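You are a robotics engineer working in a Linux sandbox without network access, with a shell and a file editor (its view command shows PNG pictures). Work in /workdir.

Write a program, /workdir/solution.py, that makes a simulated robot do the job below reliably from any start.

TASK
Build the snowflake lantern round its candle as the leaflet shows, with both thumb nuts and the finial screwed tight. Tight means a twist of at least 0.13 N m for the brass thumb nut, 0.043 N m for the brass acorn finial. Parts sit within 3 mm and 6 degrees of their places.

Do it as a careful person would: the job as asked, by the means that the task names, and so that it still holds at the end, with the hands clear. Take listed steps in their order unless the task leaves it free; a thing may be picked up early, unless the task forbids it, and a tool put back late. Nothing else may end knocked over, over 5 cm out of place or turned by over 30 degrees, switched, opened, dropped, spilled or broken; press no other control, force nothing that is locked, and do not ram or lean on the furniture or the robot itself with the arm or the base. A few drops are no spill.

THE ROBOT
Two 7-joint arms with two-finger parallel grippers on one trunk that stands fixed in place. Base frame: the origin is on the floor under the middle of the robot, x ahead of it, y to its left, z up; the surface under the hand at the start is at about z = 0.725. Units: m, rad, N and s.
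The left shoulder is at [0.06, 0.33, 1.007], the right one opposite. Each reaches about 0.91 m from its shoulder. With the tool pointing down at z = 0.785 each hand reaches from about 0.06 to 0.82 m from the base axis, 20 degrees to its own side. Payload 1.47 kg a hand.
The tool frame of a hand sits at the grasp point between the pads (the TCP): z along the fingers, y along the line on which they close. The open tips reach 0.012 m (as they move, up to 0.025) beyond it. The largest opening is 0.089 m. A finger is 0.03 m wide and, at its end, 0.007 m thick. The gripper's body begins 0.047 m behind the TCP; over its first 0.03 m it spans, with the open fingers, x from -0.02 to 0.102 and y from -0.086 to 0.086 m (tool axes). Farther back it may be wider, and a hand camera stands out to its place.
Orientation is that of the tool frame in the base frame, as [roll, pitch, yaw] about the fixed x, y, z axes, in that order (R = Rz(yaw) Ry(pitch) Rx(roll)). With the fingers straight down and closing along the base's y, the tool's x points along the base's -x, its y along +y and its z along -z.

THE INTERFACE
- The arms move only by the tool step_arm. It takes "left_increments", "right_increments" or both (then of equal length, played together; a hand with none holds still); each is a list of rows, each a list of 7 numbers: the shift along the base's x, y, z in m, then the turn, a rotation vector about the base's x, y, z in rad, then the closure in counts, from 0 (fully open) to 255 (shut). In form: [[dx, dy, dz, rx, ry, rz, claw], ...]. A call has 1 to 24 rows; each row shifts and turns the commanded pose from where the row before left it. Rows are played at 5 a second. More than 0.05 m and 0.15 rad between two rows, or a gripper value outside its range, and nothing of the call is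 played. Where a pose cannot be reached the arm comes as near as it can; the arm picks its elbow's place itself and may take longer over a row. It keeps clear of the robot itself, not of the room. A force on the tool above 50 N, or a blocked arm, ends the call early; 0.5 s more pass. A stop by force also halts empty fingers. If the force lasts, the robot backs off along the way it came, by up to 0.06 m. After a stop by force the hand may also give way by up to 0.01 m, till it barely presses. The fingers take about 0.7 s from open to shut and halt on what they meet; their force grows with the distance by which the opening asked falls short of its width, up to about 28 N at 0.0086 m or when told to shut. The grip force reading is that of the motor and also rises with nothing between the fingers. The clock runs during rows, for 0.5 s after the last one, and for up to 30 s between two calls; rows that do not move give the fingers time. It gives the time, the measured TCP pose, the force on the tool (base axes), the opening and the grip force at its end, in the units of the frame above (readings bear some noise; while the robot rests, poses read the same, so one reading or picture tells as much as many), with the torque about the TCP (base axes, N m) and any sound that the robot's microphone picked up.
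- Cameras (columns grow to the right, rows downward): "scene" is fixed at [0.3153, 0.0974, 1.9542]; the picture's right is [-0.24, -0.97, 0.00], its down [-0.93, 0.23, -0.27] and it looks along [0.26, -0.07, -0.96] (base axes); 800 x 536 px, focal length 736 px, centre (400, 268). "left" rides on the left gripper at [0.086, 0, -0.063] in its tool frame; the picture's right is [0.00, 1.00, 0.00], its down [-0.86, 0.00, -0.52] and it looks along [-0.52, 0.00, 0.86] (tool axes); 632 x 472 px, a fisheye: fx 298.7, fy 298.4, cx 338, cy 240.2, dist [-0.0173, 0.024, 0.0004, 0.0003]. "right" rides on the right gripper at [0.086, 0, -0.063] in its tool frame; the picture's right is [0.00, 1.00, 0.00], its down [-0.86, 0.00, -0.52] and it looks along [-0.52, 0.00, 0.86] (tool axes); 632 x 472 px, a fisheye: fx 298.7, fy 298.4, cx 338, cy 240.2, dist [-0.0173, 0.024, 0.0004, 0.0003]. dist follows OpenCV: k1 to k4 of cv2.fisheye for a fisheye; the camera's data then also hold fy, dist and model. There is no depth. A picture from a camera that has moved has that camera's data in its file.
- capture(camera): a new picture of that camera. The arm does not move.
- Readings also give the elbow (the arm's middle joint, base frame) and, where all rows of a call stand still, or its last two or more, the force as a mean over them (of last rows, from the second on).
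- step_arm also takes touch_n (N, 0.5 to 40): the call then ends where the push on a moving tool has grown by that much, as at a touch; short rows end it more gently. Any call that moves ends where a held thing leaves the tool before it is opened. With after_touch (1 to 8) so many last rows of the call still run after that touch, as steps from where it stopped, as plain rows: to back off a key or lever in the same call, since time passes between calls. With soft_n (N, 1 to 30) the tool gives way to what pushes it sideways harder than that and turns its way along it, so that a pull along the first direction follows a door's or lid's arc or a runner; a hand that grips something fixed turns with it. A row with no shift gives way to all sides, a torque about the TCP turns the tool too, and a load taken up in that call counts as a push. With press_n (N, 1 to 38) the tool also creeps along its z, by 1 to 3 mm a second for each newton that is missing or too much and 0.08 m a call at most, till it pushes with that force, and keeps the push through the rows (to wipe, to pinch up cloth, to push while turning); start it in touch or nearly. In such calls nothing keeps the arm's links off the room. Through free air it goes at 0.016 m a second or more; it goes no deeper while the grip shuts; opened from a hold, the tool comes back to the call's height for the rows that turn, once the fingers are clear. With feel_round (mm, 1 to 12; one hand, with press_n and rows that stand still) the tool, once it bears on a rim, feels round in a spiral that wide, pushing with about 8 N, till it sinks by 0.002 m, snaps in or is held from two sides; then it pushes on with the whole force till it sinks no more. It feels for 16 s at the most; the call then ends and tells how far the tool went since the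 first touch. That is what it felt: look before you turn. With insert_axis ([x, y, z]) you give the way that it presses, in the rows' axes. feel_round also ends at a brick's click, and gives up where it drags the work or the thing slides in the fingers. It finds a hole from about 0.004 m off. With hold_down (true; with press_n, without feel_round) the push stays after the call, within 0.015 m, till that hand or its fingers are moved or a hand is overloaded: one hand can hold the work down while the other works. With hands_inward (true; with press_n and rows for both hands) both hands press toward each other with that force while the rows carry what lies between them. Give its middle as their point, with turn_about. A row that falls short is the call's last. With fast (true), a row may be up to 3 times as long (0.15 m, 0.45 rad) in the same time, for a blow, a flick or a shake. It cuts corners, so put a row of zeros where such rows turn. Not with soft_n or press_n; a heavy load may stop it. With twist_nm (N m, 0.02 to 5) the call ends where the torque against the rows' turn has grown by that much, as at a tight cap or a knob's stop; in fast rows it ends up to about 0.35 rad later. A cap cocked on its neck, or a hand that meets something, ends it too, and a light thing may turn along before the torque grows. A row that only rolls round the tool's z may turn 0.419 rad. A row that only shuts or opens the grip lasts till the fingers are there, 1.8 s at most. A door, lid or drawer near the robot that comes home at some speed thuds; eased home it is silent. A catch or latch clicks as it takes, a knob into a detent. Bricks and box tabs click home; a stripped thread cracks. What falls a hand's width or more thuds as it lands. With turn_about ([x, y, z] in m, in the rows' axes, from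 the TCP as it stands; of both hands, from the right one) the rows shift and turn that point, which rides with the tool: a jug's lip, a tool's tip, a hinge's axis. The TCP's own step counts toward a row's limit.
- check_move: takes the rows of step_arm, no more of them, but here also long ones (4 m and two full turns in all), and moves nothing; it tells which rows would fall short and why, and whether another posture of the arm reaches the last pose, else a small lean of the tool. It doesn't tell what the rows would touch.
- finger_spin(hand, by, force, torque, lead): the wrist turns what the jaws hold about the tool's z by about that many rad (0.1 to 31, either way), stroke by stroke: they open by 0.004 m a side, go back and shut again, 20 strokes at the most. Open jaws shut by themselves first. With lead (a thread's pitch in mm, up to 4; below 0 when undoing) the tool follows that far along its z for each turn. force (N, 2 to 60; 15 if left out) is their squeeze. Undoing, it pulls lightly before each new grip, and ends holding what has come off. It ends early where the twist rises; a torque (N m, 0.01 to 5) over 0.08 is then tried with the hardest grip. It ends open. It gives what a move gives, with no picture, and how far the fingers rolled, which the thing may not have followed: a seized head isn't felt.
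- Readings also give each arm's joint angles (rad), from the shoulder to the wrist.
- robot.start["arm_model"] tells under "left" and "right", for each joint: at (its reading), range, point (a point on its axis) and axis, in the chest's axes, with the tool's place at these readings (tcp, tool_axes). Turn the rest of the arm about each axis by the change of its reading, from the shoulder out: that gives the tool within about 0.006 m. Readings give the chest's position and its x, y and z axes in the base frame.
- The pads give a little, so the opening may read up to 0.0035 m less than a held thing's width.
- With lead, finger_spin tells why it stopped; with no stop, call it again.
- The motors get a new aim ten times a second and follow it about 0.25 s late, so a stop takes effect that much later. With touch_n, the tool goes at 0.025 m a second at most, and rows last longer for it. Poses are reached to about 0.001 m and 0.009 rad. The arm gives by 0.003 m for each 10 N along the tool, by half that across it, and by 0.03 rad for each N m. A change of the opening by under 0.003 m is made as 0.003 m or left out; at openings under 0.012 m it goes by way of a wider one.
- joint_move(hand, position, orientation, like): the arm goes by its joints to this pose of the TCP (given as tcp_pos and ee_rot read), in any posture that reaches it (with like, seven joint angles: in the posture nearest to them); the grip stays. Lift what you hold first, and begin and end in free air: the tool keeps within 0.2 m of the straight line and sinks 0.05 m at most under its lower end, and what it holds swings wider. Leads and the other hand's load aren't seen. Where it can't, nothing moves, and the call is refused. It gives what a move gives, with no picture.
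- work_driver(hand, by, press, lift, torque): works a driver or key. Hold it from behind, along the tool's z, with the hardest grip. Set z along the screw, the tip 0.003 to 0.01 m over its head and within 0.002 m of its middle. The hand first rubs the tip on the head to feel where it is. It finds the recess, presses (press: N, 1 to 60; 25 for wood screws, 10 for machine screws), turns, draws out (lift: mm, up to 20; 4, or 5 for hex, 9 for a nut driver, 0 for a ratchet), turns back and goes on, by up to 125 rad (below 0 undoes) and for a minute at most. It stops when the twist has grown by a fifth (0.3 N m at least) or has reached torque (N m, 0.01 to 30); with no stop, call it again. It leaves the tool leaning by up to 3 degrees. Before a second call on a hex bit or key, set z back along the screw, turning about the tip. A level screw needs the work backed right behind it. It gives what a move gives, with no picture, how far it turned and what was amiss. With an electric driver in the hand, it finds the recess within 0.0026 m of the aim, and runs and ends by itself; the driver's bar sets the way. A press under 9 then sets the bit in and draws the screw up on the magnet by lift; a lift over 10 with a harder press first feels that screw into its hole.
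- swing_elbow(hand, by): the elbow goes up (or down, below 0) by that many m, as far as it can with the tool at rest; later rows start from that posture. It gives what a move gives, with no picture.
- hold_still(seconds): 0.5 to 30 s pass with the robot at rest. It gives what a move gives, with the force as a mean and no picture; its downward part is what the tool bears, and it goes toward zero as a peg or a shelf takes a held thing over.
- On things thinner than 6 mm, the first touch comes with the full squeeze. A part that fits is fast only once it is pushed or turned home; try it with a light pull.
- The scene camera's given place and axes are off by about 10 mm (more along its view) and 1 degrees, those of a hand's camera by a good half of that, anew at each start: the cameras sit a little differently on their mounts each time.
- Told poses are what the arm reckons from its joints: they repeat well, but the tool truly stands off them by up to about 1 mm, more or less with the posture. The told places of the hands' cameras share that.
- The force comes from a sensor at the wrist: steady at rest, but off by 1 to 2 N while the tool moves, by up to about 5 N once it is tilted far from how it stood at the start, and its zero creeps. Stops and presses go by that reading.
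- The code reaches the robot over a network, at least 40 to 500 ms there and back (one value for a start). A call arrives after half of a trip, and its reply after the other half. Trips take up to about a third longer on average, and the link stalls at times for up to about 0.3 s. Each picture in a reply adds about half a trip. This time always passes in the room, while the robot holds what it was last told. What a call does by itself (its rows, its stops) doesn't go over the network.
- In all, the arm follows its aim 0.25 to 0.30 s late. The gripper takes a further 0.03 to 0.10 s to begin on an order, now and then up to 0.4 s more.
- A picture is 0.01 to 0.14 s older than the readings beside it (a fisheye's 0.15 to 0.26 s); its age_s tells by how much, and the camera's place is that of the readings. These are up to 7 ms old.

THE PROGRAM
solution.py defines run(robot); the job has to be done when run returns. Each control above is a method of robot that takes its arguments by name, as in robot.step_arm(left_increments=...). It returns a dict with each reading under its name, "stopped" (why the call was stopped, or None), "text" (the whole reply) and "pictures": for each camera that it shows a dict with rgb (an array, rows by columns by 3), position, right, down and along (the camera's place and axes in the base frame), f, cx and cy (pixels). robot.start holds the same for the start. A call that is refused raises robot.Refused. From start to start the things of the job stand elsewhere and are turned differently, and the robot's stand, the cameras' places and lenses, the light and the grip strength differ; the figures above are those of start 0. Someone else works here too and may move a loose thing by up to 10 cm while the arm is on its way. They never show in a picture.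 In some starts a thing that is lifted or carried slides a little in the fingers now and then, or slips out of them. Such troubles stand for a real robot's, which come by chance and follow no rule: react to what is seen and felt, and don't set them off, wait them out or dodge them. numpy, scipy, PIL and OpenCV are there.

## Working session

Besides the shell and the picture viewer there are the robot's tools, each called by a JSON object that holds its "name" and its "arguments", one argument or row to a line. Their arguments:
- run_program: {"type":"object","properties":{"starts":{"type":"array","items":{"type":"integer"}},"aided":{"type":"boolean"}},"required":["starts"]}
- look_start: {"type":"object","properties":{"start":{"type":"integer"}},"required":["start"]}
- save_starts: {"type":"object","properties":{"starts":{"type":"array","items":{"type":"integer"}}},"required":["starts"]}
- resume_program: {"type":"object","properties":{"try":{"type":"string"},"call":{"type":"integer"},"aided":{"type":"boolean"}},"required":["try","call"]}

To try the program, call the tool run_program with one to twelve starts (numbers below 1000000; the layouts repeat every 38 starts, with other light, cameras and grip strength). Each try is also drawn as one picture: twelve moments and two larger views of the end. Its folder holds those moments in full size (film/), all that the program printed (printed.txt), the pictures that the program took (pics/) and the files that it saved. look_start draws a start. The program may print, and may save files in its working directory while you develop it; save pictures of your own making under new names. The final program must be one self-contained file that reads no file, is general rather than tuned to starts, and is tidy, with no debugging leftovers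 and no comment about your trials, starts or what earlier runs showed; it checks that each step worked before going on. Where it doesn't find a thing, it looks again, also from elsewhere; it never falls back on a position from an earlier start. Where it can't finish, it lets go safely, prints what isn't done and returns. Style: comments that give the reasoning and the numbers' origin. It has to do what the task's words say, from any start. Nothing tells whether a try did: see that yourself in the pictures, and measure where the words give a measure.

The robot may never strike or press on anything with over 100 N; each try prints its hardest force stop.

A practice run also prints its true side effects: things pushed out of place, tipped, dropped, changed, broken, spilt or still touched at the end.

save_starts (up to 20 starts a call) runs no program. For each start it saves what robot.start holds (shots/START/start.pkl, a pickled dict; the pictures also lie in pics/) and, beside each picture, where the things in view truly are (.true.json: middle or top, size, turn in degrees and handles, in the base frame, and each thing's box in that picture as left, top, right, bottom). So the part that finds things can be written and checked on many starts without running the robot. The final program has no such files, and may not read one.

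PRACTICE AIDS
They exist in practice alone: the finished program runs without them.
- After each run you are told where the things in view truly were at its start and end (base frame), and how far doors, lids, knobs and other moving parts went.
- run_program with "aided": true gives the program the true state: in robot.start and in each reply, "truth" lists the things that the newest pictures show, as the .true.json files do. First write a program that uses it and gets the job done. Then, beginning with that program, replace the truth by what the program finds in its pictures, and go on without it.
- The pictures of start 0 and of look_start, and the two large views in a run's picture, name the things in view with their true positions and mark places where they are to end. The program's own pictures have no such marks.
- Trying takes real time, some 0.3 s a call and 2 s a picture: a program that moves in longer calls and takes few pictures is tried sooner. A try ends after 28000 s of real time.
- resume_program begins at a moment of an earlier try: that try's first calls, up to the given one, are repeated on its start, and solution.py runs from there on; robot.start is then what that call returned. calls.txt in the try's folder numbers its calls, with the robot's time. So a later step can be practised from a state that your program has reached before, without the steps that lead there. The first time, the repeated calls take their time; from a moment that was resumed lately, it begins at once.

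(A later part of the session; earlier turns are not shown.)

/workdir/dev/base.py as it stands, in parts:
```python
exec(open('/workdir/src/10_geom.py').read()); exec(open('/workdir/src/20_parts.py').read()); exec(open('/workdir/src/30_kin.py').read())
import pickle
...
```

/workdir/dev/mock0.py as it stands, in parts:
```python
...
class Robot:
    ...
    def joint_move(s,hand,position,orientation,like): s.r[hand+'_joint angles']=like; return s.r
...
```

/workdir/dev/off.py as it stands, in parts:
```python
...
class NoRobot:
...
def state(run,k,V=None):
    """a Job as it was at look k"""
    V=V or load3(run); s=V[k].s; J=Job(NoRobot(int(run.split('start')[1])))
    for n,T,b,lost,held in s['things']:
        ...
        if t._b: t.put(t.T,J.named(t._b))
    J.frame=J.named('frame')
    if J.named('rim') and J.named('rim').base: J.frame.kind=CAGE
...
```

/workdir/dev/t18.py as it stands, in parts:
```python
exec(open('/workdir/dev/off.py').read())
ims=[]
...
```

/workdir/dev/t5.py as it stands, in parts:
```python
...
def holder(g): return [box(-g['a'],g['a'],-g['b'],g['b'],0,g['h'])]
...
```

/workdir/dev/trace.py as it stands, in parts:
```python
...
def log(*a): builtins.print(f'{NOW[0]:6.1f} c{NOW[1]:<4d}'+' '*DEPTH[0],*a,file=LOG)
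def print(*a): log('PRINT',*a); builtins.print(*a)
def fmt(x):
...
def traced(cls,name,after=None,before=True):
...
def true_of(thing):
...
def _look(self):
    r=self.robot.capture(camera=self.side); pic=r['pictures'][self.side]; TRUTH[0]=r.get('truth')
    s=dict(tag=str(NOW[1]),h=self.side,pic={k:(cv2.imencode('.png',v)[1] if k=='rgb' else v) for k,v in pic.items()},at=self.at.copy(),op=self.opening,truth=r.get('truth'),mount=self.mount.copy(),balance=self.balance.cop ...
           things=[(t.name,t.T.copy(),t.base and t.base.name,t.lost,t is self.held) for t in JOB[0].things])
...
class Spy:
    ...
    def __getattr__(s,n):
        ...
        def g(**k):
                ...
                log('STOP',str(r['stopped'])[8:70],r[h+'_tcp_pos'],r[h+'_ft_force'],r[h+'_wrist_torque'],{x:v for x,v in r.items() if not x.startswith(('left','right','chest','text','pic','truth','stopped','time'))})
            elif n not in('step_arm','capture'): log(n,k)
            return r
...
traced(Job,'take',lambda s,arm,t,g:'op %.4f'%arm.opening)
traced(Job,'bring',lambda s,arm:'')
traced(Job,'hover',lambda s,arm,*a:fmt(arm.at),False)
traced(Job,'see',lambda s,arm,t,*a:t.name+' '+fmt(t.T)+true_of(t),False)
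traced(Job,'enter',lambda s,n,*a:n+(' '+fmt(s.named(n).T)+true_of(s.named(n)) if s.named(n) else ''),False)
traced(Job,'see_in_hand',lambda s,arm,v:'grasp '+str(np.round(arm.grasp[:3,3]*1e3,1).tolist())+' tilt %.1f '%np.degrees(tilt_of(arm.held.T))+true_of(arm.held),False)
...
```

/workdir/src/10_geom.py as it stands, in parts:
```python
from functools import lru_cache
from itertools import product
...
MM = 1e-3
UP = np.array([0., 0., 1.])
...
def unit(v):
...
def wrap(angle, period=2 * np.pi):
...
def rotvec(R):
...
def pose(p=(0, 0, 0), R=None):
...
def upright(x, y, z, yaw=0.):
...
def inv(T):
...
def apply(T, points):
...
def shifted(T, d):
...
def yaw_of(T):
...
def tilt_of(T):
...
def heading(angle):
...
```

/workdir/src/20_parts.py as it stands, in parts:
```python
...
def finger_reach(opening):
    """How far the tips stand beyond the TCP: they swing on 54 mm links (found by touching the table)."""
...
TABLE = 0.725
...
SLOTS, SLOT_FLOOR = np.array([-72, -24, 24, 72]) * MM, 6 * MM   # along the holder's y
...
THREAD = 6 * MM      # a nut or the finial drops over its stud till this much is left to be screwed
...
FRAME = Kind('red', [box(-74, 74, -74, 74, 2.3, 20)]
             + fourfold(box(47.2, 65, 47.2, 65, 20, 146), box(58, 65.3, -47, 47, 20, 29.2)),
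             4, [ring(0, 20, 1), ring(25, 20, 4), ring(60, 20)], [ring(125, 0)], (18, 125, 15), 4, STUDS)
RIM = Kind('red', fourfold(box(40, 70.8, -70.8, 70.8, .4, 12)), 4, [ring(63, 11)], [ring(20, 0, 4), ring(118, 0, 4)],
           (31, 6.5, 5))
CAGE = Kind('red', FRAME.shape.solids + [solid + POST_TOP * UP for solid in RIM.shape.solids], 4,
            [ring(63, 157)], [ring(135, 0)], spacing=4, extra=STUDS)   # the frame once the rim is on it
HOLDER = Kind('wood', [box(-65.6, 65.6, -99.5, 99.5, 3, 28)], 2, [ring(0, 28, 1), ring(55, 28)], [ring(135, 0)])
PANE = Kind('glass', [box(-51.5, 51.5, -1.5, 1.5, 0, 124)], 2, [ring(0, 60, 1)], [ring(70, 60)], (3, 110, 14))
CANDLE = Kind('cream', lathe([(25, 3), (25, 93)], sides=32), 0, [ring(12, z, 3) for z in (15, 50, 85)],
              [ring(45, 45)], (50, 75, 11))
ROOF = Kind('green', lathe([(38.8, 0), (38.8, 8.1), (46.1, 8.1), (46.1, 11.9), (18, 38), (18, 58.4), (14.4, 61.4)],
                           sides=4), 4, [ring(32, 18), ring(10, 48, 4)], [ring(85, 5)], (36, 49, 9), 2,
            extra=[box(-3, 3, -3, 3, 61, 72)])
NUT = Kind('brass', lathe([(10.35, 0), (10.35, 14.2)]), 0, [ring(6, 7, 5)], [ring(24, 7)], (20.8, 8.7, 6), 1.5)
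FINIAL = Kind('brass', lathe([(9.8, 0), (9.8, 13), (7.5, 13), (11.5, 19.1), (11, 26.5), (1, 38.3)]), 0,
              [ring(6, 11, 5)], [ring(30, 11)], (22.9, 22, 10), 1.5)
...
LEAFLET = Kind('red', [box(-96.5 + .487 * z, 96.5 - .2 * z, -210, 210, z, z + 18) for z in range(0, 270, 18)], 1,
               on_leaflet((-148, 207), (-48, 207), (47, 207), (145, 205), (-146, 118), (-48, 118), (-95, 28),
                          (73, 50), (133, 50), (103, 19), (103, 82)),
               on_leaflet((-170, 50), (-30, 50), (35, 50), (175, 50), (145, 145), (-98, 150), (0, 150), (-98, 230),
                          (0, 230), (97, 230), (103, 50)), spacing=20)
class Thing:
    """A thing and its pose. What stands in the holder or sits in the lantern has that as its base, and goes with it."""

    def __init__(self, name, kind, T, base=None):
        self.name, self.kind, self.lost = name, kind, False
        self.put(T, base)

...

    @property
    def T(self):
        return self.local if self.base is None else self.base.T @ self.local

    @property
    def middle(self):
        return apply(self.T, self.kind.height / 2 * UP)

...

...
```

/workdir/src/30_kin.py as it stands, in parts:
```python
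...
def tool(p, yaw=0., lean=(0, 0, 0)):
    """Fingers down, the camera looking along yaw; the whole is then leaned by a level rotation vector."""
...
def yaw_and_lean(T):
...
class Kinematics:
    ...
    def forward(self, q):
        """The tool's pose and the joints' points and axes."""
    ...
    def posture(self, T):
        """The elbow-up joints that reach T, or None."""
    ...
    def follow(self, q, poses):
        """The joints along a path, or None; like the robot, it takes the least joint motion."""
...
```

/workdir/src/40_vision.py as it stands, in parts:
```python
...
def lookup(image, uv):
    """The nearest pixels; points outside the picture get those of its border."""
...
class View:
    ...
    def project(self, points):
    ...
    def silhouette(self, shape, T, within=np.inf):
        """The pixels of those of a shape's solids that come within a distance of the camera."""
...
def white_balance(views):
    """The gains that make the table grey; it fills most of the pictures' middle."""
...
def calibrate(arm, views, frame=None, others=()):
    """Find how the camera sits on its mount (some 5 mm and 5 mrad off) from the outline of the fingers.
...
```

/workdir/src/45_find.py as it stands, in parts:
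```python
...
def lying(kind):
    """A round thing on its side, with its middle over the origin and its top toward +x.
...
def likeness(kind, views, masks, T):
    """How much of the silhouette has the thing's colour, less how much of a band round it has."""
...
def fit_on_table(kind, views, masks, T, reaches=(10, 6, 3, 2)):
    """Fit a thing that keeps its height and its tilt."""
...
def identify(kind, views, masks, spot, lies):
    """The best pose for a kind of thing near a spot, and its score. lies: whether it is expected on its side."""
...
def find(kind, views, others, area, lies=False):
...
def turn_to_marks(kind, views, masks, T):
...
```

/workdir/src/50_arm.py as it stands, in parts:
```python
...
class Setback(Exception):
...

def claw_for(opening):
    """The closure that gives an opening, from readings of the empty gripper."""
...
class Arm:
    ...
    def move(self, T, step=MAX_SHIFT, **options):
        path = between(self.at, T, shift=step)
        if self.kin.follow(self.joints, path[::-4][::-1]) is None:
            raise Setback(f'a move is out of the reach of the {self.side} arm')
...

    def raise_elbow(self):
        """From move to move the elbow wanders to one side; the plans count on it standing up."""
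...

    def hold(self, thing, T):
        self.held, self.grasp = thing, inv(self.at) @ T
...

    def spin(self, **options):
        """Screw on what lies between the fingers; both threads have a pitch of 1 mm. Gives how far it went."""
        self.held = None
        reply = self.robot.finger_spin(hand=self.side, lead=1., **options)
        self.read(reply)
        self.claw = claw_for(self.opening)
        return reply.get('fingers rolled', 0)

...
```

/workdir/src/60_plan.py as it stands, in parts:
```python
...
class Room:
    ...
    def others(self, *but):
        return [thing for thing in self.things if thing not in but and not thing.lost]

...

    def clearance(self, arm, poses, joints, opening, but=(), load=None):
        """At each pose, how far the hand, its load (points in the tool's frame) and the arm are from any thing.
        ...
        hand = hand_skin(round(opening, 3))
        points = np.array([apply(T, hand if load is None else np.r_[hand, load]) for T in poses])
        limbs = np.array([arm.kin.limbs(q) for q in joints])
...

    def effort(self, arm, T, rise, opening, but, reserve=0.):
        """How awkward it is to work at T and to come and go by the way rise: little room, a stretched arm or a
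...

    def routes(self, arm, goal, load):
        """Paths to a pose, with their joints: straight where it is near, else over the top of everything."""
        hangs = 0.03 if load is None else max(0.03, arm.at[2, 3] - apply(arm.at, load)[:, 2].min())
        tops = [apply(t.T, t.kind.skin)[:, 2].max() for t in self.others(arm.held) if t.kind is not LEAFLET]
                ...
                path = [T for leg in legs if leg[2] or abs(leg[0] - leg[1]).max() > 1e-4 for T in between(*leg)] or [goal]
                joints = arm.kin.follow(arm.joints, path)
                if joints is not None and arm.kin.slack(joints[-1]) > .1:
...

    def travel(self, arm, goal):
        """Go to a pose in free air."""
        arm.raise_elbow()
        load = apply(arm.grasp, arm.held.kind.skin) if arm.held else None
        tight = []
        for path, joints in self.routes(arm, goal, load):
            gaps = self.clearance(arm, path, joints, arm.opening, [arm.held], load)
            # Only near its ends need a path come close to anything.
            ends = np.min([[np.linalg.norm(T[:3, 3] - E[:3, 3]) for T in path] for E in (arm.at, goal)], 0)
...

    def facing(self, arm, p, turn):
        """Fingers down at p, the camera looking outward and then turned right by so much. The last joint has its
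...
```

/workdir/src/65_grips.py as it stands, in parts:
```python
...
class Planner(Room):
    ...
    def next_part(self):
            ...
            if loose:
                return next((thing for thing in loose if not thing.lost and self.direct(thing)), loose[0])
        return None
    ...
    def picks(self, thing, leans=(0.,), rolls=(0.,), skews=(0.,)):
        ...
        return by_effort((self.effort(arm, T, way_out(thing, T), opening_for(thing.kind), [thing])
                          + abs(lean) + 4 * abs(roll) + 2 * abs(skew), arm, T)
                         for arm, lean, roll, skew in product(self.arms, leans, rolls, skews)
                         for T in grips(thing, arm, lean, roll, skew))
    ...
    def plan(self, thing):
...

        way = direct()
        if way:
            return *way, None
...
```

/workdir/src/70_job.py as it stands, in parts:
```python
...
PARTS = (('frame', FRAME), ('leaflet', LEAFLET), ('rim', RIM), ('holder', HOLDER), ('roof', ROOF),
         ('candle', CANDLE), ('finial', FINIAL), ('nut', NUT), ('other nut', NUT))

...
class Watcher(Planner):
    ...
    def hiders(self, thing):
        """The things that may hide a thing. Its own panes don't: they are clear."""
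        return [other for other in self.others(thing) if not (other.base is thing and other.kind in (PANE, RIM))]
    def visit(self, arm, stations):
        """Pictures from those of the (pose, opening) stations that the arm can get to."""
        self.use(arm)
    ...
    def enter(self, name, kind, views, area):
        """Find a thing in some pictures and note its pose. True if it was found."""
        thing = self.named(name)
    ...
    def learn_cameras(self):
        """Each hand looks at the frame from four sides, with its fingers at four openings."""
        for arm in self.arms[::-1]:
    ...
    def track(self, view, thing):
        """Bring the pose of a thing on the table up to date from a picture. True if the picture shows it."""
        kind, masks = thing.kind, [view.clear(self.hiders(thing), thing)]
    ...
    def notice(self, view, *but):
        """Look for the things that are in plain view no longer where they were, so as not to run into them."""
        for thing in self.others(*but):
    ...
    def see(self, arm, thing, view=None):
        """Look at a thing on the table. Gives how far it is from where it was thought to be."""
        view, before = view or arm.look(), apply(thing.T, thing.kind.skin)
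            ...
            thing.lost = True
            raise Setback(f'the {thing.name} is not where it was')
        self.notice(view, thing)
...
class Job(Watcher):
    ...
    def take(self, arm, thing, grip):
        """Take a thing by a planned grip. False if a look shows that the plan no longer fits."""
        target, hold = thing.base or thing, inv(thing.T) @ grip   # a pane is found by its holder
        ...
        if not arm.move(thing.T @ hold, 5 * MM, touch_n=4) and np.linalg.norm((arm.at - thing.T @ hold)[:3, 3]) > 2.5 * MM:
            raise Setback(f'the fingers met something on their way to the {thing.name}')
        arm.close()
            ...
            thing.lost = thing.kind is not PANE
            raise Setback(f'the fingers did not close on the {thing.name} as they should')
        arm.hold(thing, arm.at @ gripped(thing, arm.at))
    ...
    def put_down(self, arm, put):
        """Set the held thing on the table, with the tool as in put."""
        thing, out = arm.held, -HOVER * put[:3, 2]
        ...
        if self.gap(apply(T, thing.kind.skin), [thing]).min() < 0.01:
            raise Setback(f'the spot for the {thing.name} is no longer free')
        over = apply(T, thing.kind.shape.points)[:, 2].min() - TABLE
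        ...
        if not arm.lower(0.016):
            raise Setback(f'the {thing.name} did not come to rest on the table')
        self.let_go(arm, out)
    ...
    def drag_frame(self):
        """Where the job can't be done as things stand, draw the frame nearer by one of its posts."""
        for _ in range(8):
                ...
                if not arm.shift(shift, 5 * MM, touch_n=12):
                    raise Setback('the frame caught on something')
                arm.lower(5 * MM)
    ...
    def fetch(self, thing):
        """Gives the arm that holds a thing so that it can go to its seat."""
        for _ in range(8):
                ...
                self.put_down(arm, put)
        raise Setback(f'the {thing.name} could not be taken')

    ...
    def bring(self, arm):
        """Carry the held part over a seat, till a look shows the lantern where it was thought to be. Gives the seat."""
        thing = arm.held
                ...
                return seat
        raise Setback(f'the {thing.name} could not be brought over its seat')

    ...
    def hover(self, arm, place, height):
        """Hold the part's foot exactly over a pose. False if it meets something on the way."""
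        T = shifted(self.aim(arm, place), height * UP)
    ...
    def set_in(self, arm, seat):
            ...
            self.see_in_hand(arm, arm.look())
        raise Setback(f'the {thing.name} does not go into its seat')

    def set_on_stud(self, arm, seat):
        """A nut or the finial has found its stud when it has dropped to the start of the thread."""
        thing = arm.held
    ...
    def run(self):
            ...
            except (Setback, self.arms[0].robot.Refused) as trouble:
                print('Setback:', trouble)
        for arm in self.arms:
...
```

View /workdir/view/a.jpg

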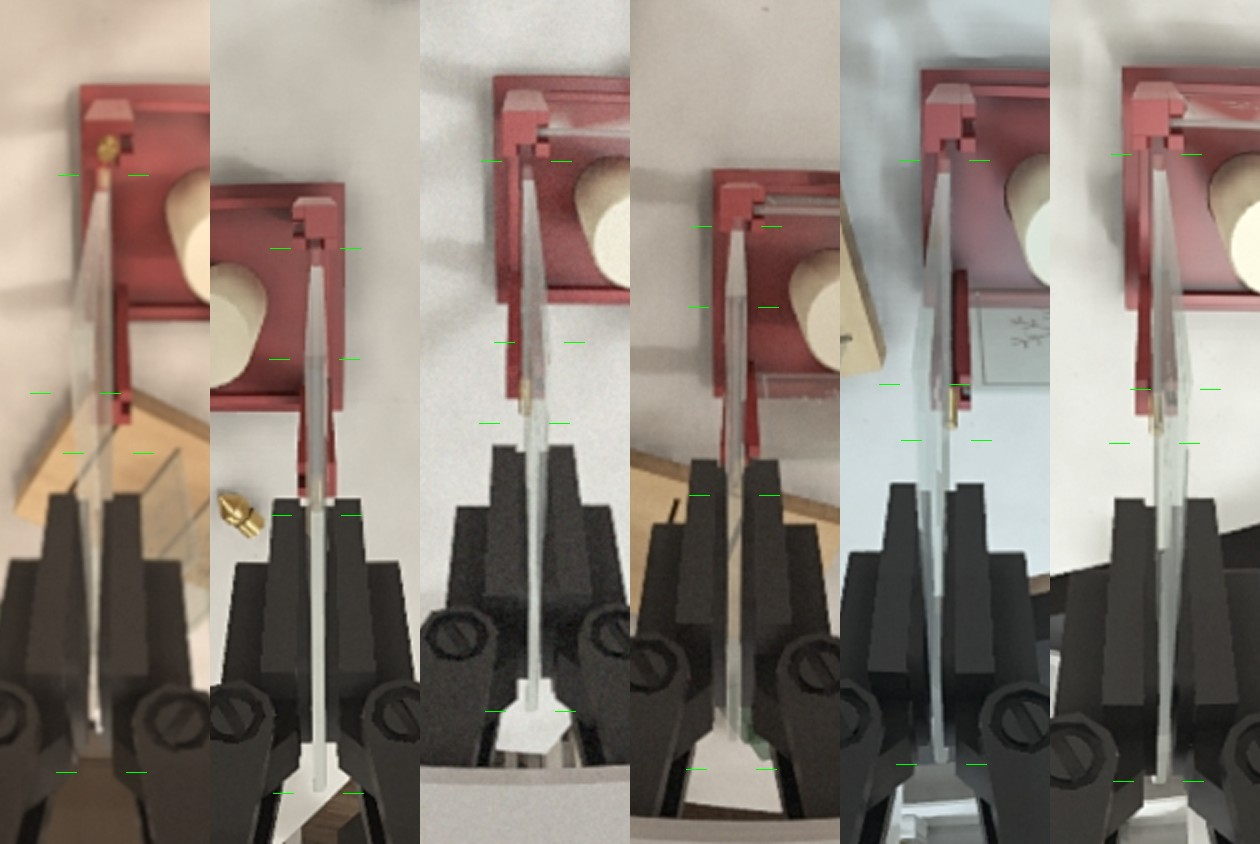

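```bash
cd /workdir; python - <<'EOF'
def sub(f,*pairs):
    s=open(f).read()
    for a,b in pairs:
        assert s.count(a)==1,(f,a,s.count(a))
        s=s.replace(a,b)
    open(f,'w').write(s)
sub('src/20_parts.py',
("""        self.name, self.kind, self.lost = name, kind, False
""","""        self.name, self.kind = name, kind
        self.lost, self.failed_grips = base is None, []   # until it has been seen, its pose means nothing
"""))
sub('src/50_arm.py',
("""        if self.kin.follow(self.joints, path[::-4][::-1]) is None:""","""        if self.kin.follow(self.unwound(), path[::-4][::-1]) is None:"""),
("""    def raise_elbow(self):""",'''    def unwound(self):
        """The joints, or where the shoulder's first and third have wound themselves up against each other (as they
        do when the upper arm passes the vertical) those of the plain posture."""
        q = self.kin.posture(self.at) if abs(self.joints[2]) > 1.2 else None
        if q is None:
            return self.joints
        return np.r_[q[:6], np.clip(self.joints[6] + wrap(q[6] - self.joints[6]), -2.95, 2.95)]

    def jump(self, joints):
        """Take up another posture with the tool where it is."""
        self.read(self.robot.joint_move(hand=self.side, position=self.at[:3, 3].tolist(), like=joints.tolist(),
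                                        orientation=Rotation.from_matrix(self.at[:3, :3]).as_euler('xyz').tolist()))

    def raise_elbow(self):'''),
('''    def spin(self, **options):
        """Screw on what lies between the fingers; both threads have a pitch of 1 mm. Gives how far it went."""
        self.held = None
        reply = self.robot.finger_spin(hand=self.side, lead=1., **options)
''','''    def spin(self, **options):
        """Screw on what lies between the fingers. Gives how far they rolled, and whether the twist was reached."""
        reply = self.robot.finger_spin(hand=self.side, **options)
'''),
("return reply.get('fingers rolled', 0)","return reply['fingers rolled'], 'torque asked' in str(self.stopped)"),
("""    def hold(self, thing, T):""",'''    @property
    def load(self):
        """Points all over the held thing, in the tool's frame."""
        return apply(self.grasp, self.held.kind.skin) if self.held else np.zeros((0, 3))

    def hold(self, thing, T):'''))
sub('src/60_plan.py',
("""        return [thing for thing in self.things if thing not in but and not thing.lost]""",
 """        return [thing for thing in self.things if thing not in but and not (thing.base or thing).lost]"""),
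("but=(), load=None):","but=(), load=np.zeros((0, 3))):"),
("apply(T, hand if load is None else np.r_[hand, load])","apply(T, np.r_[hand, load])"),
("    def effort(self,",'''    def room_for(self, arm, poses, joints):
        """The clearance of the hand as it is now."""
        return self.clearance(arm, poses, joints, arm.opening, [arm.held], arm.load)

    def effort(self,'''),
("def routes(self, arm, goal, load):","def routes(self, arm, goal):"),
("hangs = 0.03 if load is None else max(0.03, arm.at[2, 3] - apply(arm.at, load)[:, 2].min())","hangs = (arm.at[2, 3] - apply(arm.at, arm.load)[:, 2]).max(initial=0.03)"),
("arm.kin.follow(arm.joints, path)","arm.kin.follow(arm.unwound(), path)"),
('''    def travel(self, arm, goal):
        """Go to a pose in free air."""
        arm.raise_elbow()
        load = apply(arm.grasp, arm.held.kind.skin) if arm.held else None
        tight = []
        for path, joints in self.routes(arm, goal, load):
            gaps = self.clearance(arm, path, joints, arm.opening, [arm.held], load)
''','''    def unwind(self, arm):
        """Only a move by joints unwinds the shoulder. The hand swings out in it, so it waits till there is room."""
        joints = np.linspace(arm.joints, arm.unwound(), 12)
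        if abs(joints[0] - joints[-1]).max() > 0:
            if self.room_for(arm, [arm.kin.forward(q)[0] for q in joints], joints).min() > 0.035:
                with suppress(arm.robot.Refused):
                    arm.jump(joints[-1])

    def travel(self, arm, goal):
        """Go to a pose in free air."""
        self.unwind(arm)
        arm.raise_elbow()
        tight = []
        for path, joints in self.routes(arm, goal):
            gaps = self.room_for(arm, path, joints)
'''),
("    def facing(self,",'''    def back_away(self, arm):
        """Draw the hand straight back, or its load straight up, till it is clear of everything."""
        for _ in range(9):
            if arm.at[2, 3] > TABLE + 0.08 and self.room_for(arm, [arm.at], [arm.joints])[0] > 0.012:
                return
            with suppress(Setback):   # at the arm's full length there may be no further way back
                arm.shift(0.02 * (UP if arm.held else -arm.at[:3, 2]), 10 * MM)

    def facing(self,'''))
sub('src/10_geom.py',("from functools","from contextlib import suppress\nfrom functools"))
sub('src/65_grips.py',
("""                          + abs(lean) + 4 * abs(roll) + 2 * abs(skew), arm, T)""",
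 """                          + abs(lean) + 4 * abs(roll) + 2 * abs(skew)
                          + sum(np.linalg.norm(rotvec(inv(T) @ failed)) < .6 for failed in thing.failed_grips), arm, T)"""),
("""                return next((thing for thing in loose if not thing.lost and self.direct(thing)), loose[0])""",
 """                found = [thing for thing in loose if thing in self.others()]
                return next((thing for thing in found if self.direct(thing)), (found or loose)[0])"""),
("""        way = direct()
        if way:""","""        if thing not in self.others():
            raise Setback(f'the {thing.name} has not been found')
        way = direct()
        if way:"""))
EOF
cat > src/70_watch.py <<'EOF'
# ---------------------------------------------------------------- seeing what is where

TABLE_TOP = (0.2, 1.05, -0.65, 0.65)   # the area that is searched
MOVED = 0.15                           # someone may move a thing by 0.1 m
PARTS = (('frame', FRAME), ('leaflet', LEAFLET), ('rim', RIM), ('holder', HOLDER), ('roof', ROOF),
         ('candle', CANDLE), ('finial', FINIAL), ('nut', NUT), ('other nut', NUT))


def around(p):
    return p[0] - MOVED, p[0] + MOVED, p[1] - MOVED, p[1] + MOVED


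class Watcher(Planner):
    def __init__(self, robot):
        super().__init__(robot)
        self.things = [Thing(name, kind, lying(kind) if kind is FINIAL else np.eye(4)) for name, kind in PARTS]
        self.frame, self.holder = (next(t for t in self.things if t.kind is kind) for kind in (FRAME, HOLDER))
        self.things += [Thing('pane', PANE, pose((0, y, SLOT_FLOOR)), self.holder) for y in SLOTS]

    def hiders(self, thing):
        """The things that may hide a thing. Its own panes don't: they are clear."""
        return [other for other in self.others(thing) if not (other.base is thing and other.kind in (PANE, RIM))]

    def loose(self):
        """What stands or lies on the table by itself."""
        return [thing for thing in self.things
                if not thing.base and thing.kind is not PANE and all(thing is not arm.held for arm in self.arms)]

    def visit(self, arm, stations):
        """Pictures from those of the (pose, opening) stations that the arm can get to."""
        self.use(arm)
        views = []
        for T, opening in stations:
            with suppress(Setback):
                arm.open(opening)
                self.travel(arm, self.raised(arm, T, T[2, 3]))
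                views.append(arm.look())
        return views

    def overview(self, again):
        """Three pictures by each empty hand from over the leaflet's height. They overlap, so that whatever one hides
        another shows; each time again the viewpoints are others."""
        views = []
        for arm in sorted(self.arms, key=lambda arm: abs(arm.at[1, 3])):   # the one that is in the way begins
            side, (x, y, turn) = np.sign(arm.kin.shoulder[1]), [(0, 0, 0), (-.1, .12, .7), (.05, -.08, -.5)][again]
            own = [] if arm.held else self.visit(arm, [
                (tool((px + x, side * (py + y), 1.08), side * (yaw + turn)), opening)
                for px, py, yaw, opening in ((.5, .42, -1.57, .089), (.54, .1, -1.57, .06), (.54, .02, 1.57, .089))])
            if own and arm.mount is MOUNT:
                arm.balance = white_balance(own)
                calibrate(arm, own)
            views += own
        return views

    def enter(self, thing, views, area):
        """Find a thing in some pictures and note its pose. True if it was found."""
        others = self.hiders(thing)
        T = find(thing.kind, views, others, area, thing.lies)
        if T is None:
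            return False
        if thing.kind is not LEAFLET:
            T = nearest_turn(thing.kind, T, thing.T)
        if thing.kind is RIM or thing.kind is FRAME and not self.built(PANE):
            T = turn_to_marks(thing.kind, views, [view.clear(others, thing) for view in views], T)
        thing.put(T)
        thing.lost = False
        return True

    def survey(self):
        """Find all loose things afresh, the big ones first so that they are not taken for small ones."""
        views, wanted = [], self.loose()
        for again in range(3):
            views += self.overview(again)
            for thing in wanted:   # so that none of the brass parts hides another from a place that it has left
                thing.lost |= thing.kind.colour == 'brass'
            wanted = [thing for thing in wanted if not self.enter(thing, views, TABLE_TOP)]
            for thing in wanted:
                thing.lost = True
            if not wanted:
                return

    def learn_cameras(self):
        """Each hand looks at the frame from four sides, with its fingers at four openings."""
        for arm in sorted(self.arms, key=lambda arm: abs(arm.at[1, 3])):
            poses = [self.facing(arm, self.frame.T[:3, 3] * [1, 1, 0] + 0.99 * UP, turn) for turn in (.6, 2.2, 3.9, 5.5)]
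            views = self.visit(arm, [(shifted(T, -0.03 * T[:3, 0]), opening)
                                     for T, opening in zip(poses, (.02, .089, .05, .089))])
            places = [self.frame.T for view in views if self.track(view, self.frame)]
            views = [view for view, T in zip(views, places) if abs(T - self.frame.T)[:3, 3].max() < 8 * MM]
            if views:
                calibrate(arm, views, self.frame, self.hiders(self.frame))

    def track(self, view, thing):
        """Bring the pose of a thing on the table up to date from a picture. True if the picture shows it."""
        kind, masks = thing.kind, [view.clear(self.hiders(thing), thing)]
        if kind.turns:
            T, share = fit_on_table(kind, [view], masks, thing.T, (14, 8, 4, 2, 2))
            score = (share + likeness(kind, [view], masks, T)) / 2
        else:
            score, T = identify(kind, [view], masks, thing.middle * [1, 1, 0] + TABLE * UP, thing.lies)
        if score < .5:
            return self.enter(thing, [view], around(thing.middle))
        thing.put(turn_to_marks(kind, [view], masks, T) if kind is RIM else T)
        return True

    def notice(self, view, *but):
        """Look for the things that are in plain view no longer where they were, so as not to run into them."""
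        for thing in self.loose():
            if thing not in but and thing.kind is not LEAFLET and not thing.lost:
                clear = view.clear(self.hiders(thing), thing)
                shape = view.silhouette(thing.kind.shape, thing.T) > 0
                if (np.count_nonzero(clear & shape) > max(60, .7 * np.count_nonzero(shape))
                        and lookup(clear, view.project(thing.middle))
                        and likeness(thing.kind, [view], [clear], thing.T) < .15):
                    self.enter(thing, [view], around(thing.middle))

    def see(self, arm, thing, view=None):
        """Look at a thing on the table. Gives how far it is from where it was thought to be."""
        view, before = view or arm.look(), apply(thing.T, thing.kind.skin)
        if not self.track(view, thing):
            thing.lost = True
            raise Setback(f'the {thing.name} is not where it was')
        self.notice(view, thing)
        return np.linalg.norm(apply(thing.T, thing.kind.skin) - before, axis=1).max()

    def see_in_hand(self, arm, view):
        """The pads keep a thing centred and square, but it may swing between them and slide down."""
        thing = arm.held
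        if thing.kind is PANE:   # edge on, it is all but invisible
            return
        masks, fits = [view.clear(self.hiders(thing), thing)], []
        for slide in (0, 6 * MM, 12 * MM):
            T = shifted(thing.T, -slide * UP)
            about = arm.at @ pose(apply(inv(arm.at) @ T, thing.kind.held_at * UP) * [1, 0, 1])
            T, share = fit(thing.kind.shape, thing.kind.colour, [view], masks, T,
                           [2 * MM, .5 * MM, 6 * MM, .01, .03, .01], (16, 10, 5, 3, 2), about)
            fits.append((share - 2 * slide, T))
        share, T = max(fits, key=lambda found: found[0])
        if share > .4:
            arm.hold(thing, T)
EOF
git mv 2>/dev/null; mv src/70_job.py /tmp/70_job_old.py; cat > src/80_job.py <<'EOF'
# ---------------------------------------------------------------- the job

# Twists to screw to: 1.5 and 2.5 times what counts as tight, since the wrist's reading scatters by 0.02 N m;
# and what is enough where the pads slip before that.
TWIST = {NUT: (0.2, 0.16), FINIAL: (0.11, 0.085)}
# Where a part that misses its seat comes to rest, over that seat, and by how much it may miss, in mm.
LEDGE = {CANDLE: (7, 1.5), PANE: (150, 1), RIM: (24, 1.2), ROOF: (8.1, 1.4)}
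SEATED = 2.5 * MM   # a part that stands less high than this over its seat is in it
PATIENCE = 7        # setbacks with one part before the job is given up


class Job(Watcher):
    prepared = False

    def take(self, arm, thing, grip):
        """Take a thing by a planned grip. False if a look shows that the plan no longer fits."""
        target, hold = thing.base or thing, inv(thing.T) @ grip   # a pane is found by its holder
        out, failed = way_out(thing, grip), thing.failed_grips
        thing.failed_grips = failed + [grip]   # so it stays if a setback ends this call
        self.use(arm)
        arm.open(opening_for(thing.kind))
        self.travel(arm, self.raised(arm, shifted(grip, out), grip[2, 3] + out[2] + 0.03))
        for near in (False, True):
            if near:
                arm.move(shifted(thing.T @ hold, out), 20 * MM)
            if self.see(arm, target) > 0.015:
                thing.failed_grips = failed
                return False
        grip = thing.T @ hold
        arm.settle(shifted(grip, out))
        if not arm.move(grip, 5 * MM, touch_n=4) and np.linalg.norm((arm.at - grip)[:3, 3]) > 2.5 * MM:
            target.lost = True
            raise Setback(f'the fingers met something on their way to the {thing.name}')
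        arm.close()
        if abs(arm.opening - thing.kind.width) > min(4 * MM, thing.kind.width / 2):
            target.lost = True
            raise Setback(f'the fingers did not close on the {thing.name} as they should')
        arm.hold(thing, arm.at @ gripped(thing, arm.at))
        thing.failed_grips = []
        if thing.kind is not FRAME:
            arm.shift(out if thing.kind is PANE else 0.01 * UP + out / 2, 10 * MM)
        return True

    def let_go(self, arm, out):
        arm.open(arm.opening + 0.014)
        arm.shift(out, 20 * MM)

    def put_down(self, arm, put):
        """Set the held thing on the table, with the tool as in put."""
        thing, out = arm.held, -HOVER * put[:3, 2]
        self.travel(arm, shifted(put, out))
        view = arm.look()
        self.see_in_hand(arm, view)
        self.notice(view)
        T = put @ arm.grasp
        if self.gap(apply(T, thing.kind.skin), [thing]).min() < 0.01:
            raise Setback(f'the spot for the {thing.name} is no longer free')
        over = apply(T, thing.kind.shape.points)[:, 2].min() - TABLE
        if arm.move(shifted(put, (7 * MM - over) * UP), 5 * MM, touch_n=4):
            arm.lower(0.016)
        if not arm.stopped or apply(thing.T, thing.kind.shape.points)[:, 2].min() > TABLE + 0.012:
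            raise Setback(f'the {thing.name} did not come to rest on the table')
        spot, axis = thing.middle * [1, 1, 0] + TABLE * UP, thing.T[:3, 2]
        arm.open(arm.opening + 0.014)
        thing.put(upright(*spot, np.arctan2(axis[1], axis[0])) @ lying(thing.kind) if thing.lies
                  else upright(*spot, yaw_of(thing.T)))
        arm.shift(out, 20 * MM)

    def drag_frame(self):
        """Where the job can't be done as things stand, draw the frame nearer by one of its posts."""
        for _ in range(8):
            way = None if self.rehearse() else self.plan_drag()
            if not way:
                return
            arm, grip, shift, blockers, swept = way
            if blockers:
                arm, grip, put = self.relay(blockers[0], lambda: True, avoid=swept)
                if self.take(arm, blockers[0], grip):
                    self.put_down(arm, put)
            elif self.take(arm, self.frame, grip):
                arm.shift(2 * MM * UP)   # this takes most of its weight off the table
                if not arm.shift(shift, 5 * MM, touch_n=12):
                    raise Setback('the frame caught on something')
                arm.lower(5 * MM)
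                self.let_go(arm, 0.08 * UP)
                self.frame.put(upright(*self.frame.T[:2, 3], TABLE, yaw_of(self.frame.T)))

    def fetch(self, thing):
        """Gives the arm that holds a thing so that it can go to its seat."""
        for _ in range(8):
            arm, grip, put = self.plan(thing)
            if self.take(arm, thing, grip):
                if put is None:
                    return arm
                self.put_down(arm, put)
        raise Setback(f'the {thing.name} could not be taken')

    def bring(self, arm):
        """Carry the held part over a seat, till a look shows the lantern where it was thought to be. Gives the seat."""
        thing = arm.held
        self.use(arm)
        for _ in range(4):
            ways = self.seatings(arm, thing, arm.grasp)
            if not ways:
                break
            _, T, seat = ways[0]
            T = shifted(T, self.headroom(thing.kind, seat) * UP)
            if thing.kind is RIM:   # it would hide the frame, so that is looked at from a step aside
                self.travel(arm, self.raised(arm, shifted(T, 0.13 * unit((T @ arm.grasp - T)[:3, 3] * [1, 1, 0])), 0.98))
            else:
                self.travel(arm, T)
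            view = arm.look()
            self.see_in_hand(arm, view)
            if self.see(arm, self.frame, view) < 8 * MM:
                if thing.kind is RIM:
                    self.travel(arm, T)
                    self.see_in_hand(arm, arm.look())
                return seat
        raise Setback(f'the {thing.name} could not be brought over its seat')

    def hover(self, arm, place, height):
        """Hold the part's foot exactly over a pose. False if it meets something on the way."""
        T = max(tool_poses(arm.held.kind, place, arm.grasp), key=lambda T: np.trace(T[:3, :3] @ arm.at[:3, :3].T))
        if not arm.held.kind.turns and tilt_of(T) < .035:   # less tilt than 2 degrees is not seen for sure
            T = tool(T[:3, 3], yaw_and_lean(T)[0])
            T = shifted(T, (place - T @ arm.grasp)[:3, 3])
        T = shifted(T, height * UP)
        if np.linalg.norm((T - arm.at)[:3, 3]) > 3 * MM and not arm.move(T, 5 * MM, touch_n=4):
            return False
        arm.settle(T, arm.grasp[:3, 3])
        return True

    def feel_top(self, arm, thing, place):
        """Let go of a part and touch it with shut fingers. Gives how much higher its top is than it should be."""
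        def excess():
            tips = apply(arm.at, [(x, 0, finger_reach(0.)) for x in (-0.014, 0.014)])
            return tips[:, 2].min() - place[2, 3] - thing.kind.height

        self.let_go(arm, (0.02 - excess()) * UP)
        arm.close()
        arm.lower(excess() + 4 * MM)
        found = excess()
        arm.shift(0.015 * UP, 10 * MM)
        return found

    def set_in(self, arm, place, ledge, step):
        """Lower the candle, a pane, the rim or the roof into its place. Only a part that has found its recess, grooves,
        studs or window gets down to the seat's height; one that lands higher is tried a little to the side."""
        thing, clear = arm.held, ledge + 5 * MM
        offsets = [r * step * heading(2 * np.pi * k / n) for r, n in ((0, 2), (1, 6), (2, 10)) for k in range(n)]
        if thing.kind is PANE:   # the grooves are wide; it is the pane's length that only just fits
            offsets = [np.array([k * sign * step, 0, 0]) for k in range(7) for sign in (1, -1)][1:]
        for offset in offsets:
            if self.hover(arm, place @ pose(offset), clear):
                # Slowly past the ledge (for a pane the studs' tops, then the posts'), faster on, slowly at the end.
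                if not arm.lower(clear - ledge + (29 if thing.kind is PANE else 4) * MM):
                    way = (thing.T - place)[2, 3] - 4 * MM
                    if way < 4 * MM or not arm.lower(way, 4 * MM, 8):
                        arm.lower(9 * MM)
            height = (thing.T - place)[2, 3]
            if abs(height) < SEATED:
                return
            if thing.kind is PANE and height < min(0.025, ledge / 2):   # it may be down, having slid in the fingers
                hold = inv(shifted(place, height * UP)) @ arm.at
                height = self.feel_top(arm, thing, place)
                if height < SEATED:
                    return
                arm.open(opening_for(PANE))
                arm.move(shifted(place, height * UP) @ hold, 5 * MM, touch_n=4)
                arm.close()
                arm.hold(thing, shifted(place, height * UP))
            clear = max(clear, height + 4 * MM)
            arm.shift((clear - height) * UP, 5 * MM)
            self.see_in_hand(arm, arm.look())
        raise Setback(f'the {thing.name} does not go into its seat')

    def set_on_stud(self, arm, seat):
        """A nut or the finial has found its stud when it has dropped to the start of the thread."""
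        def height():
            return (arm.held.T - self.frame.T @ seat)[2, 3]

        for _ in range(4):
            if self.hover(arm, self.frame.T @ seat, 15 * MM) and arm.lower(15 * MM):   # the studs stand 11 or 12 mm
                if height() > THREAD + SEATED:
                    arm.rest(5, press_n=5, feel_round=3)
                if abs(height() - THREAD) < SEATED:
                    return
            arm.shift((24 * MM - height()) * UP, 5 * MM)
            view = arm.look()
            self.see_in_hand(arm, view)
            self.see(arm, self.frame, view)
        raise Setback(f'the {arm.held.name} does not find its stud')

    def screw(self, arm, thing, place):
        """Turn a part down its thread of six turns (38 rad) at 1 mm each, till the twist has risen."""
        axis, yaw = apply(thing.T, 4 * MM * UP), yaw_and_lean(arm.at)[0]
        arm.open(thing.kind.width + 8 * MM)   # a new grip, since the wrist has to turn about the stud itself
        thing.put(place, self.frame)
        # The finger tips go down the part to 3.5 mm over its foot.
        height = place[2, 3] + THREAD + 3.5 * MM + finger_reach(thing.kind.width)
        arm.settle(tool([*axis[:2], height], yaw))
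        rolled = 0
        for _ in range(8):
            slipping = rolled > 43
            went, tight = arm.spin(by=8 if slipping else min(31, 45 - rolled), torque=TWIST[thing.kind][slipping],
                                   lead=.1 if slipping else 1.)
            rolled += went
            if tight and rolled > 33:
                return
            if tight and went < 1.5:   # it is fast sooner than it should be
                if self.feel_top(arm, thing, place) < SEATED:
                    return
                break
            arm.move(tool([*arm.at[:2, 3], height - min(rolled / (2 * np.pi) * MM, THREAD)], yaw_and_lean(arm.at)[0]))
        raise Failure(f'the {thing.name} is on its stud, but does not screw down tight')

    def build_in(self, thing):
        arm = next((arm for arm in self.arms if arm.held is thing), None) or self.fetch(thing)
        seat = self.bring(arm)
        if thing.kind in TWIST:
            self.set_on_stud(arm, seat)
            self.screw(arm, thing, self.frame.T @ seat)
        else:
            self.set_in(arm, self.frame.T @ seat, *np.array(LEDGE[thing.kind]) * MM)
        if arm.held:
            arm.open(arm.opening + 0.014)
        thing.put(self.frame.T @ seat, self.frame)
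        if thing.kind is RIM:
            self.frame.kind = CAGE
        arm.shift((0.1 if thing.kind is CANDLE else 0.05) * UP, 20 * MM)

    def put_back(self, arm):
        """Empty the hand: a pane goes into a free slot of the holder, anything else to a free spot."""
        thing, kind = arm.held, arm.held.kind
        if kind is PANE:
            slots = [self.holder.T @ pose((0, y, SLOT_FLOOR)) for y in SLOTS
                     if all(abs(pane.local[1, 3] - y) > 0.01 for pane in self.things if pane.base is self.holder)]
            ledge = HOLDER.height - SLOT_FLOOR
            for _, T, slot in by_effort((self.effort(arm, T, 2 * ledge * UP, kind.width, [thing]), T, slot)
                                        for slot in slots for T in tool_poses(kind, slot, arm.grasp)):
                self.travel(arm, shifted(T, 2 * ledge * UP))
                self.set_in(arm, slot, ledge, 1 * MM)
                self.let_go(arm, HOVER * UP)
                return thing.put(slot, self.holder)
        else:
            rest = upright(0, 0, TABLE) @ (lying(kind) if thing.lies else np.eye(4))
            for spot in self.free_spots(thing):
                for put in self.puttings(arm, thing, arm.grasp, rest, spot):
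                    return self.put_down(arm, put)
        raise Setback(f'there is no place to put the {thing.name} down')

    def recover(self, for_good=False):
        """After a setback: draw the hands back, and put down what they hold so that it can be taken anew.
        A pane is kept, since its slot is harder to hit than its seat."""
        for arm in self.arms:
            if arm.held is self.frame:
                arm.lower(5 * MM)
                arm.held, self.frame.lost = None, True
            if not arm.held and arm.claw == 255:
                arm.open(arm.opening + 0.014)
            self.back_away(arm)
            if arm.held and (for_good or arm.held.kind is not PANE):
                self.use(arm)
                self.put_back(arm)

    def work(self):
        if any(thing.lost for thing in self.loose()):
            self.survey()
        if self.frame.lost:
            raise Setback('the frame has not been found')
        if not self.prepared:
            self.drag_frame()
            self.learn_cameras()
            self.prepared = True
        while thing := self.arms[0].held or self.arms[1].held or self.next_part():
            self.build_in(thing)

    def run(self):
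        troubles, setbacks = (Setback, self.arms[0].robot.Refused), Counter()
        while setbacks[len(self.built())] < PATIENCE:
            try:
                self.recover()
                self.work()
                break
            except troubles as trouble:
                print('Setback:', trouble)
                setbacks[len(self.built())] += 1
            except Failure as trouble:
                print('Not done:', trouble)
                break
        for _ in range(3):
            with suppress(*troubles):
                self.recover(for_good=True)
                for arm in self.arms:
                    self.park(arm)
                break
        left = [thing.name for kind in ORDER for thing in self.things if thing.kind is kind and thing not in self.built()]
        print('Not built in: ' + ', '.join(left) if left else 'All parts are in.')


def run(robot):
    Job(robot).run()
EOF
python - <<'EOF'
def sub(f,*pairs):
    s=open(f).read()
    for a,b in pairs:
        assert s.count(a)==1,(f,a,s.count(a))
        s=s.replace(a,b)
    open(f,'w').write(s)
sub('/workdir/src/10_geom.py',("from contextlib","from collections import Counter\nfrom contextlib"))
sub('/workdir/src/50_arm.py',("def claw_for",'''class Failure(Exception):
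    """Something went wrong that another try won't mend."""


def claw_for'''))
sub('/workdir/src/70_watch.py',("""            places = [self.frame.T for view in views if self.track(view, self.frame)]
            views = [view for view, T in zip(views, places) if abs(T - self.frame.T)[:3, 3].max() < 8 * MM]
""","""            seen = [(view, self.frame.middle) for view in views if self.track(view, self.frame)]
            views = [view for view, middle in seen if np.linalg.norm(middle - self.frame.middle) < 8 * MM]
"""))
sub('/workdir/dev/trace.py',
("lambda s,n,*a:n+(' '+fmt(s.named(n).T)+true_of(s.named(n)) if s.named(n) else '')","lambda s,t,*a:t.name+' '+fmt(t.T)+true_of(t)"),
("op=self.opening,truth","op=self.opening,joints=self.joints.copy(),truth"),
("traced(Job,'bring',","traced(Job,'feel_top',lambda *a:'')\ntraced(Job,'bring',"),
("            elif n not in('step_arm','capture'): log(n,k)","            elif n=='joint_move': log('JUMP',k['like'],'->',r[k['hand']+'_joint angles'],r['stopped'],r[k['hand']+'_tcp_pos'],k['position'])\n            elif n not in('step_arm','capture'): log(n,k)"),
("log('PRINT',*a); builtins.print(*a)","log('PRINT',*a)"),
)
sub('/workdir/dev/off.py',("J=Job(NoRobot(int(run.split('start')[1])))","J=Job(NoRobot(int(run.split('start')[1]))); J.things=[]; J.named=lambda n:next((t for t in J.things if t.name==n),None)"),("J.frame=J.named('frame')","J.frame=J.named('frame'); J.holder=J.named('holder')"))
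EOF
cat > dev/sum.py <<'EOF'
import sys,glob,re
for d in sorted(glob.glob(f'/workdir/runs/{sys.argv[1]}_start*'),key=lambda d:int(d.split('start')[1])):
    L=open(d+'/log.txt').read().split('\n'); out=[]; cur=''; hov=0
    for l in L:
        c=l[7:12].strip(); m=re.search(r'build_in (.*)',l)
        if m: cur=m[1]; hov=0
        if '= hover' in l:
            hov+=1
            if hov==2: out.append(f'{c} retry-{cur}')
        if 'PRINT' in l and 'All parts' not in l: out.append(c+' '+l.split('PRINT')[1].replace('Setback: ','').replace('the ','').strip()[:60])
        if '= feel_top' in l: out.append(c+' top '+l.split()[4])
        if 'JUMP' in l: out.append('J')
        if 'CHECK' in l: out.append('K')
        if 'take False' in l: out.append(c+' replan-'+cur)
        if 'Traceback' in l: out.append('CRASH '+' '.join(L[-5:])[-200:])
        if re.search(r'take \w+ frame',l): out.append('drag')
    print(d.split('/')[-1],'OK' if any('All parts' in l for l in L) else 'FAIL',L[-2][:6],'; '.join(out)[:700])
EOF
python dev/build.py dev/trace.py; python -c "import solution"; rm log.txt; python -m pyflakes solution.py 2>&1 | head -3
```

```text
python3.13: No module named pyflakes
```

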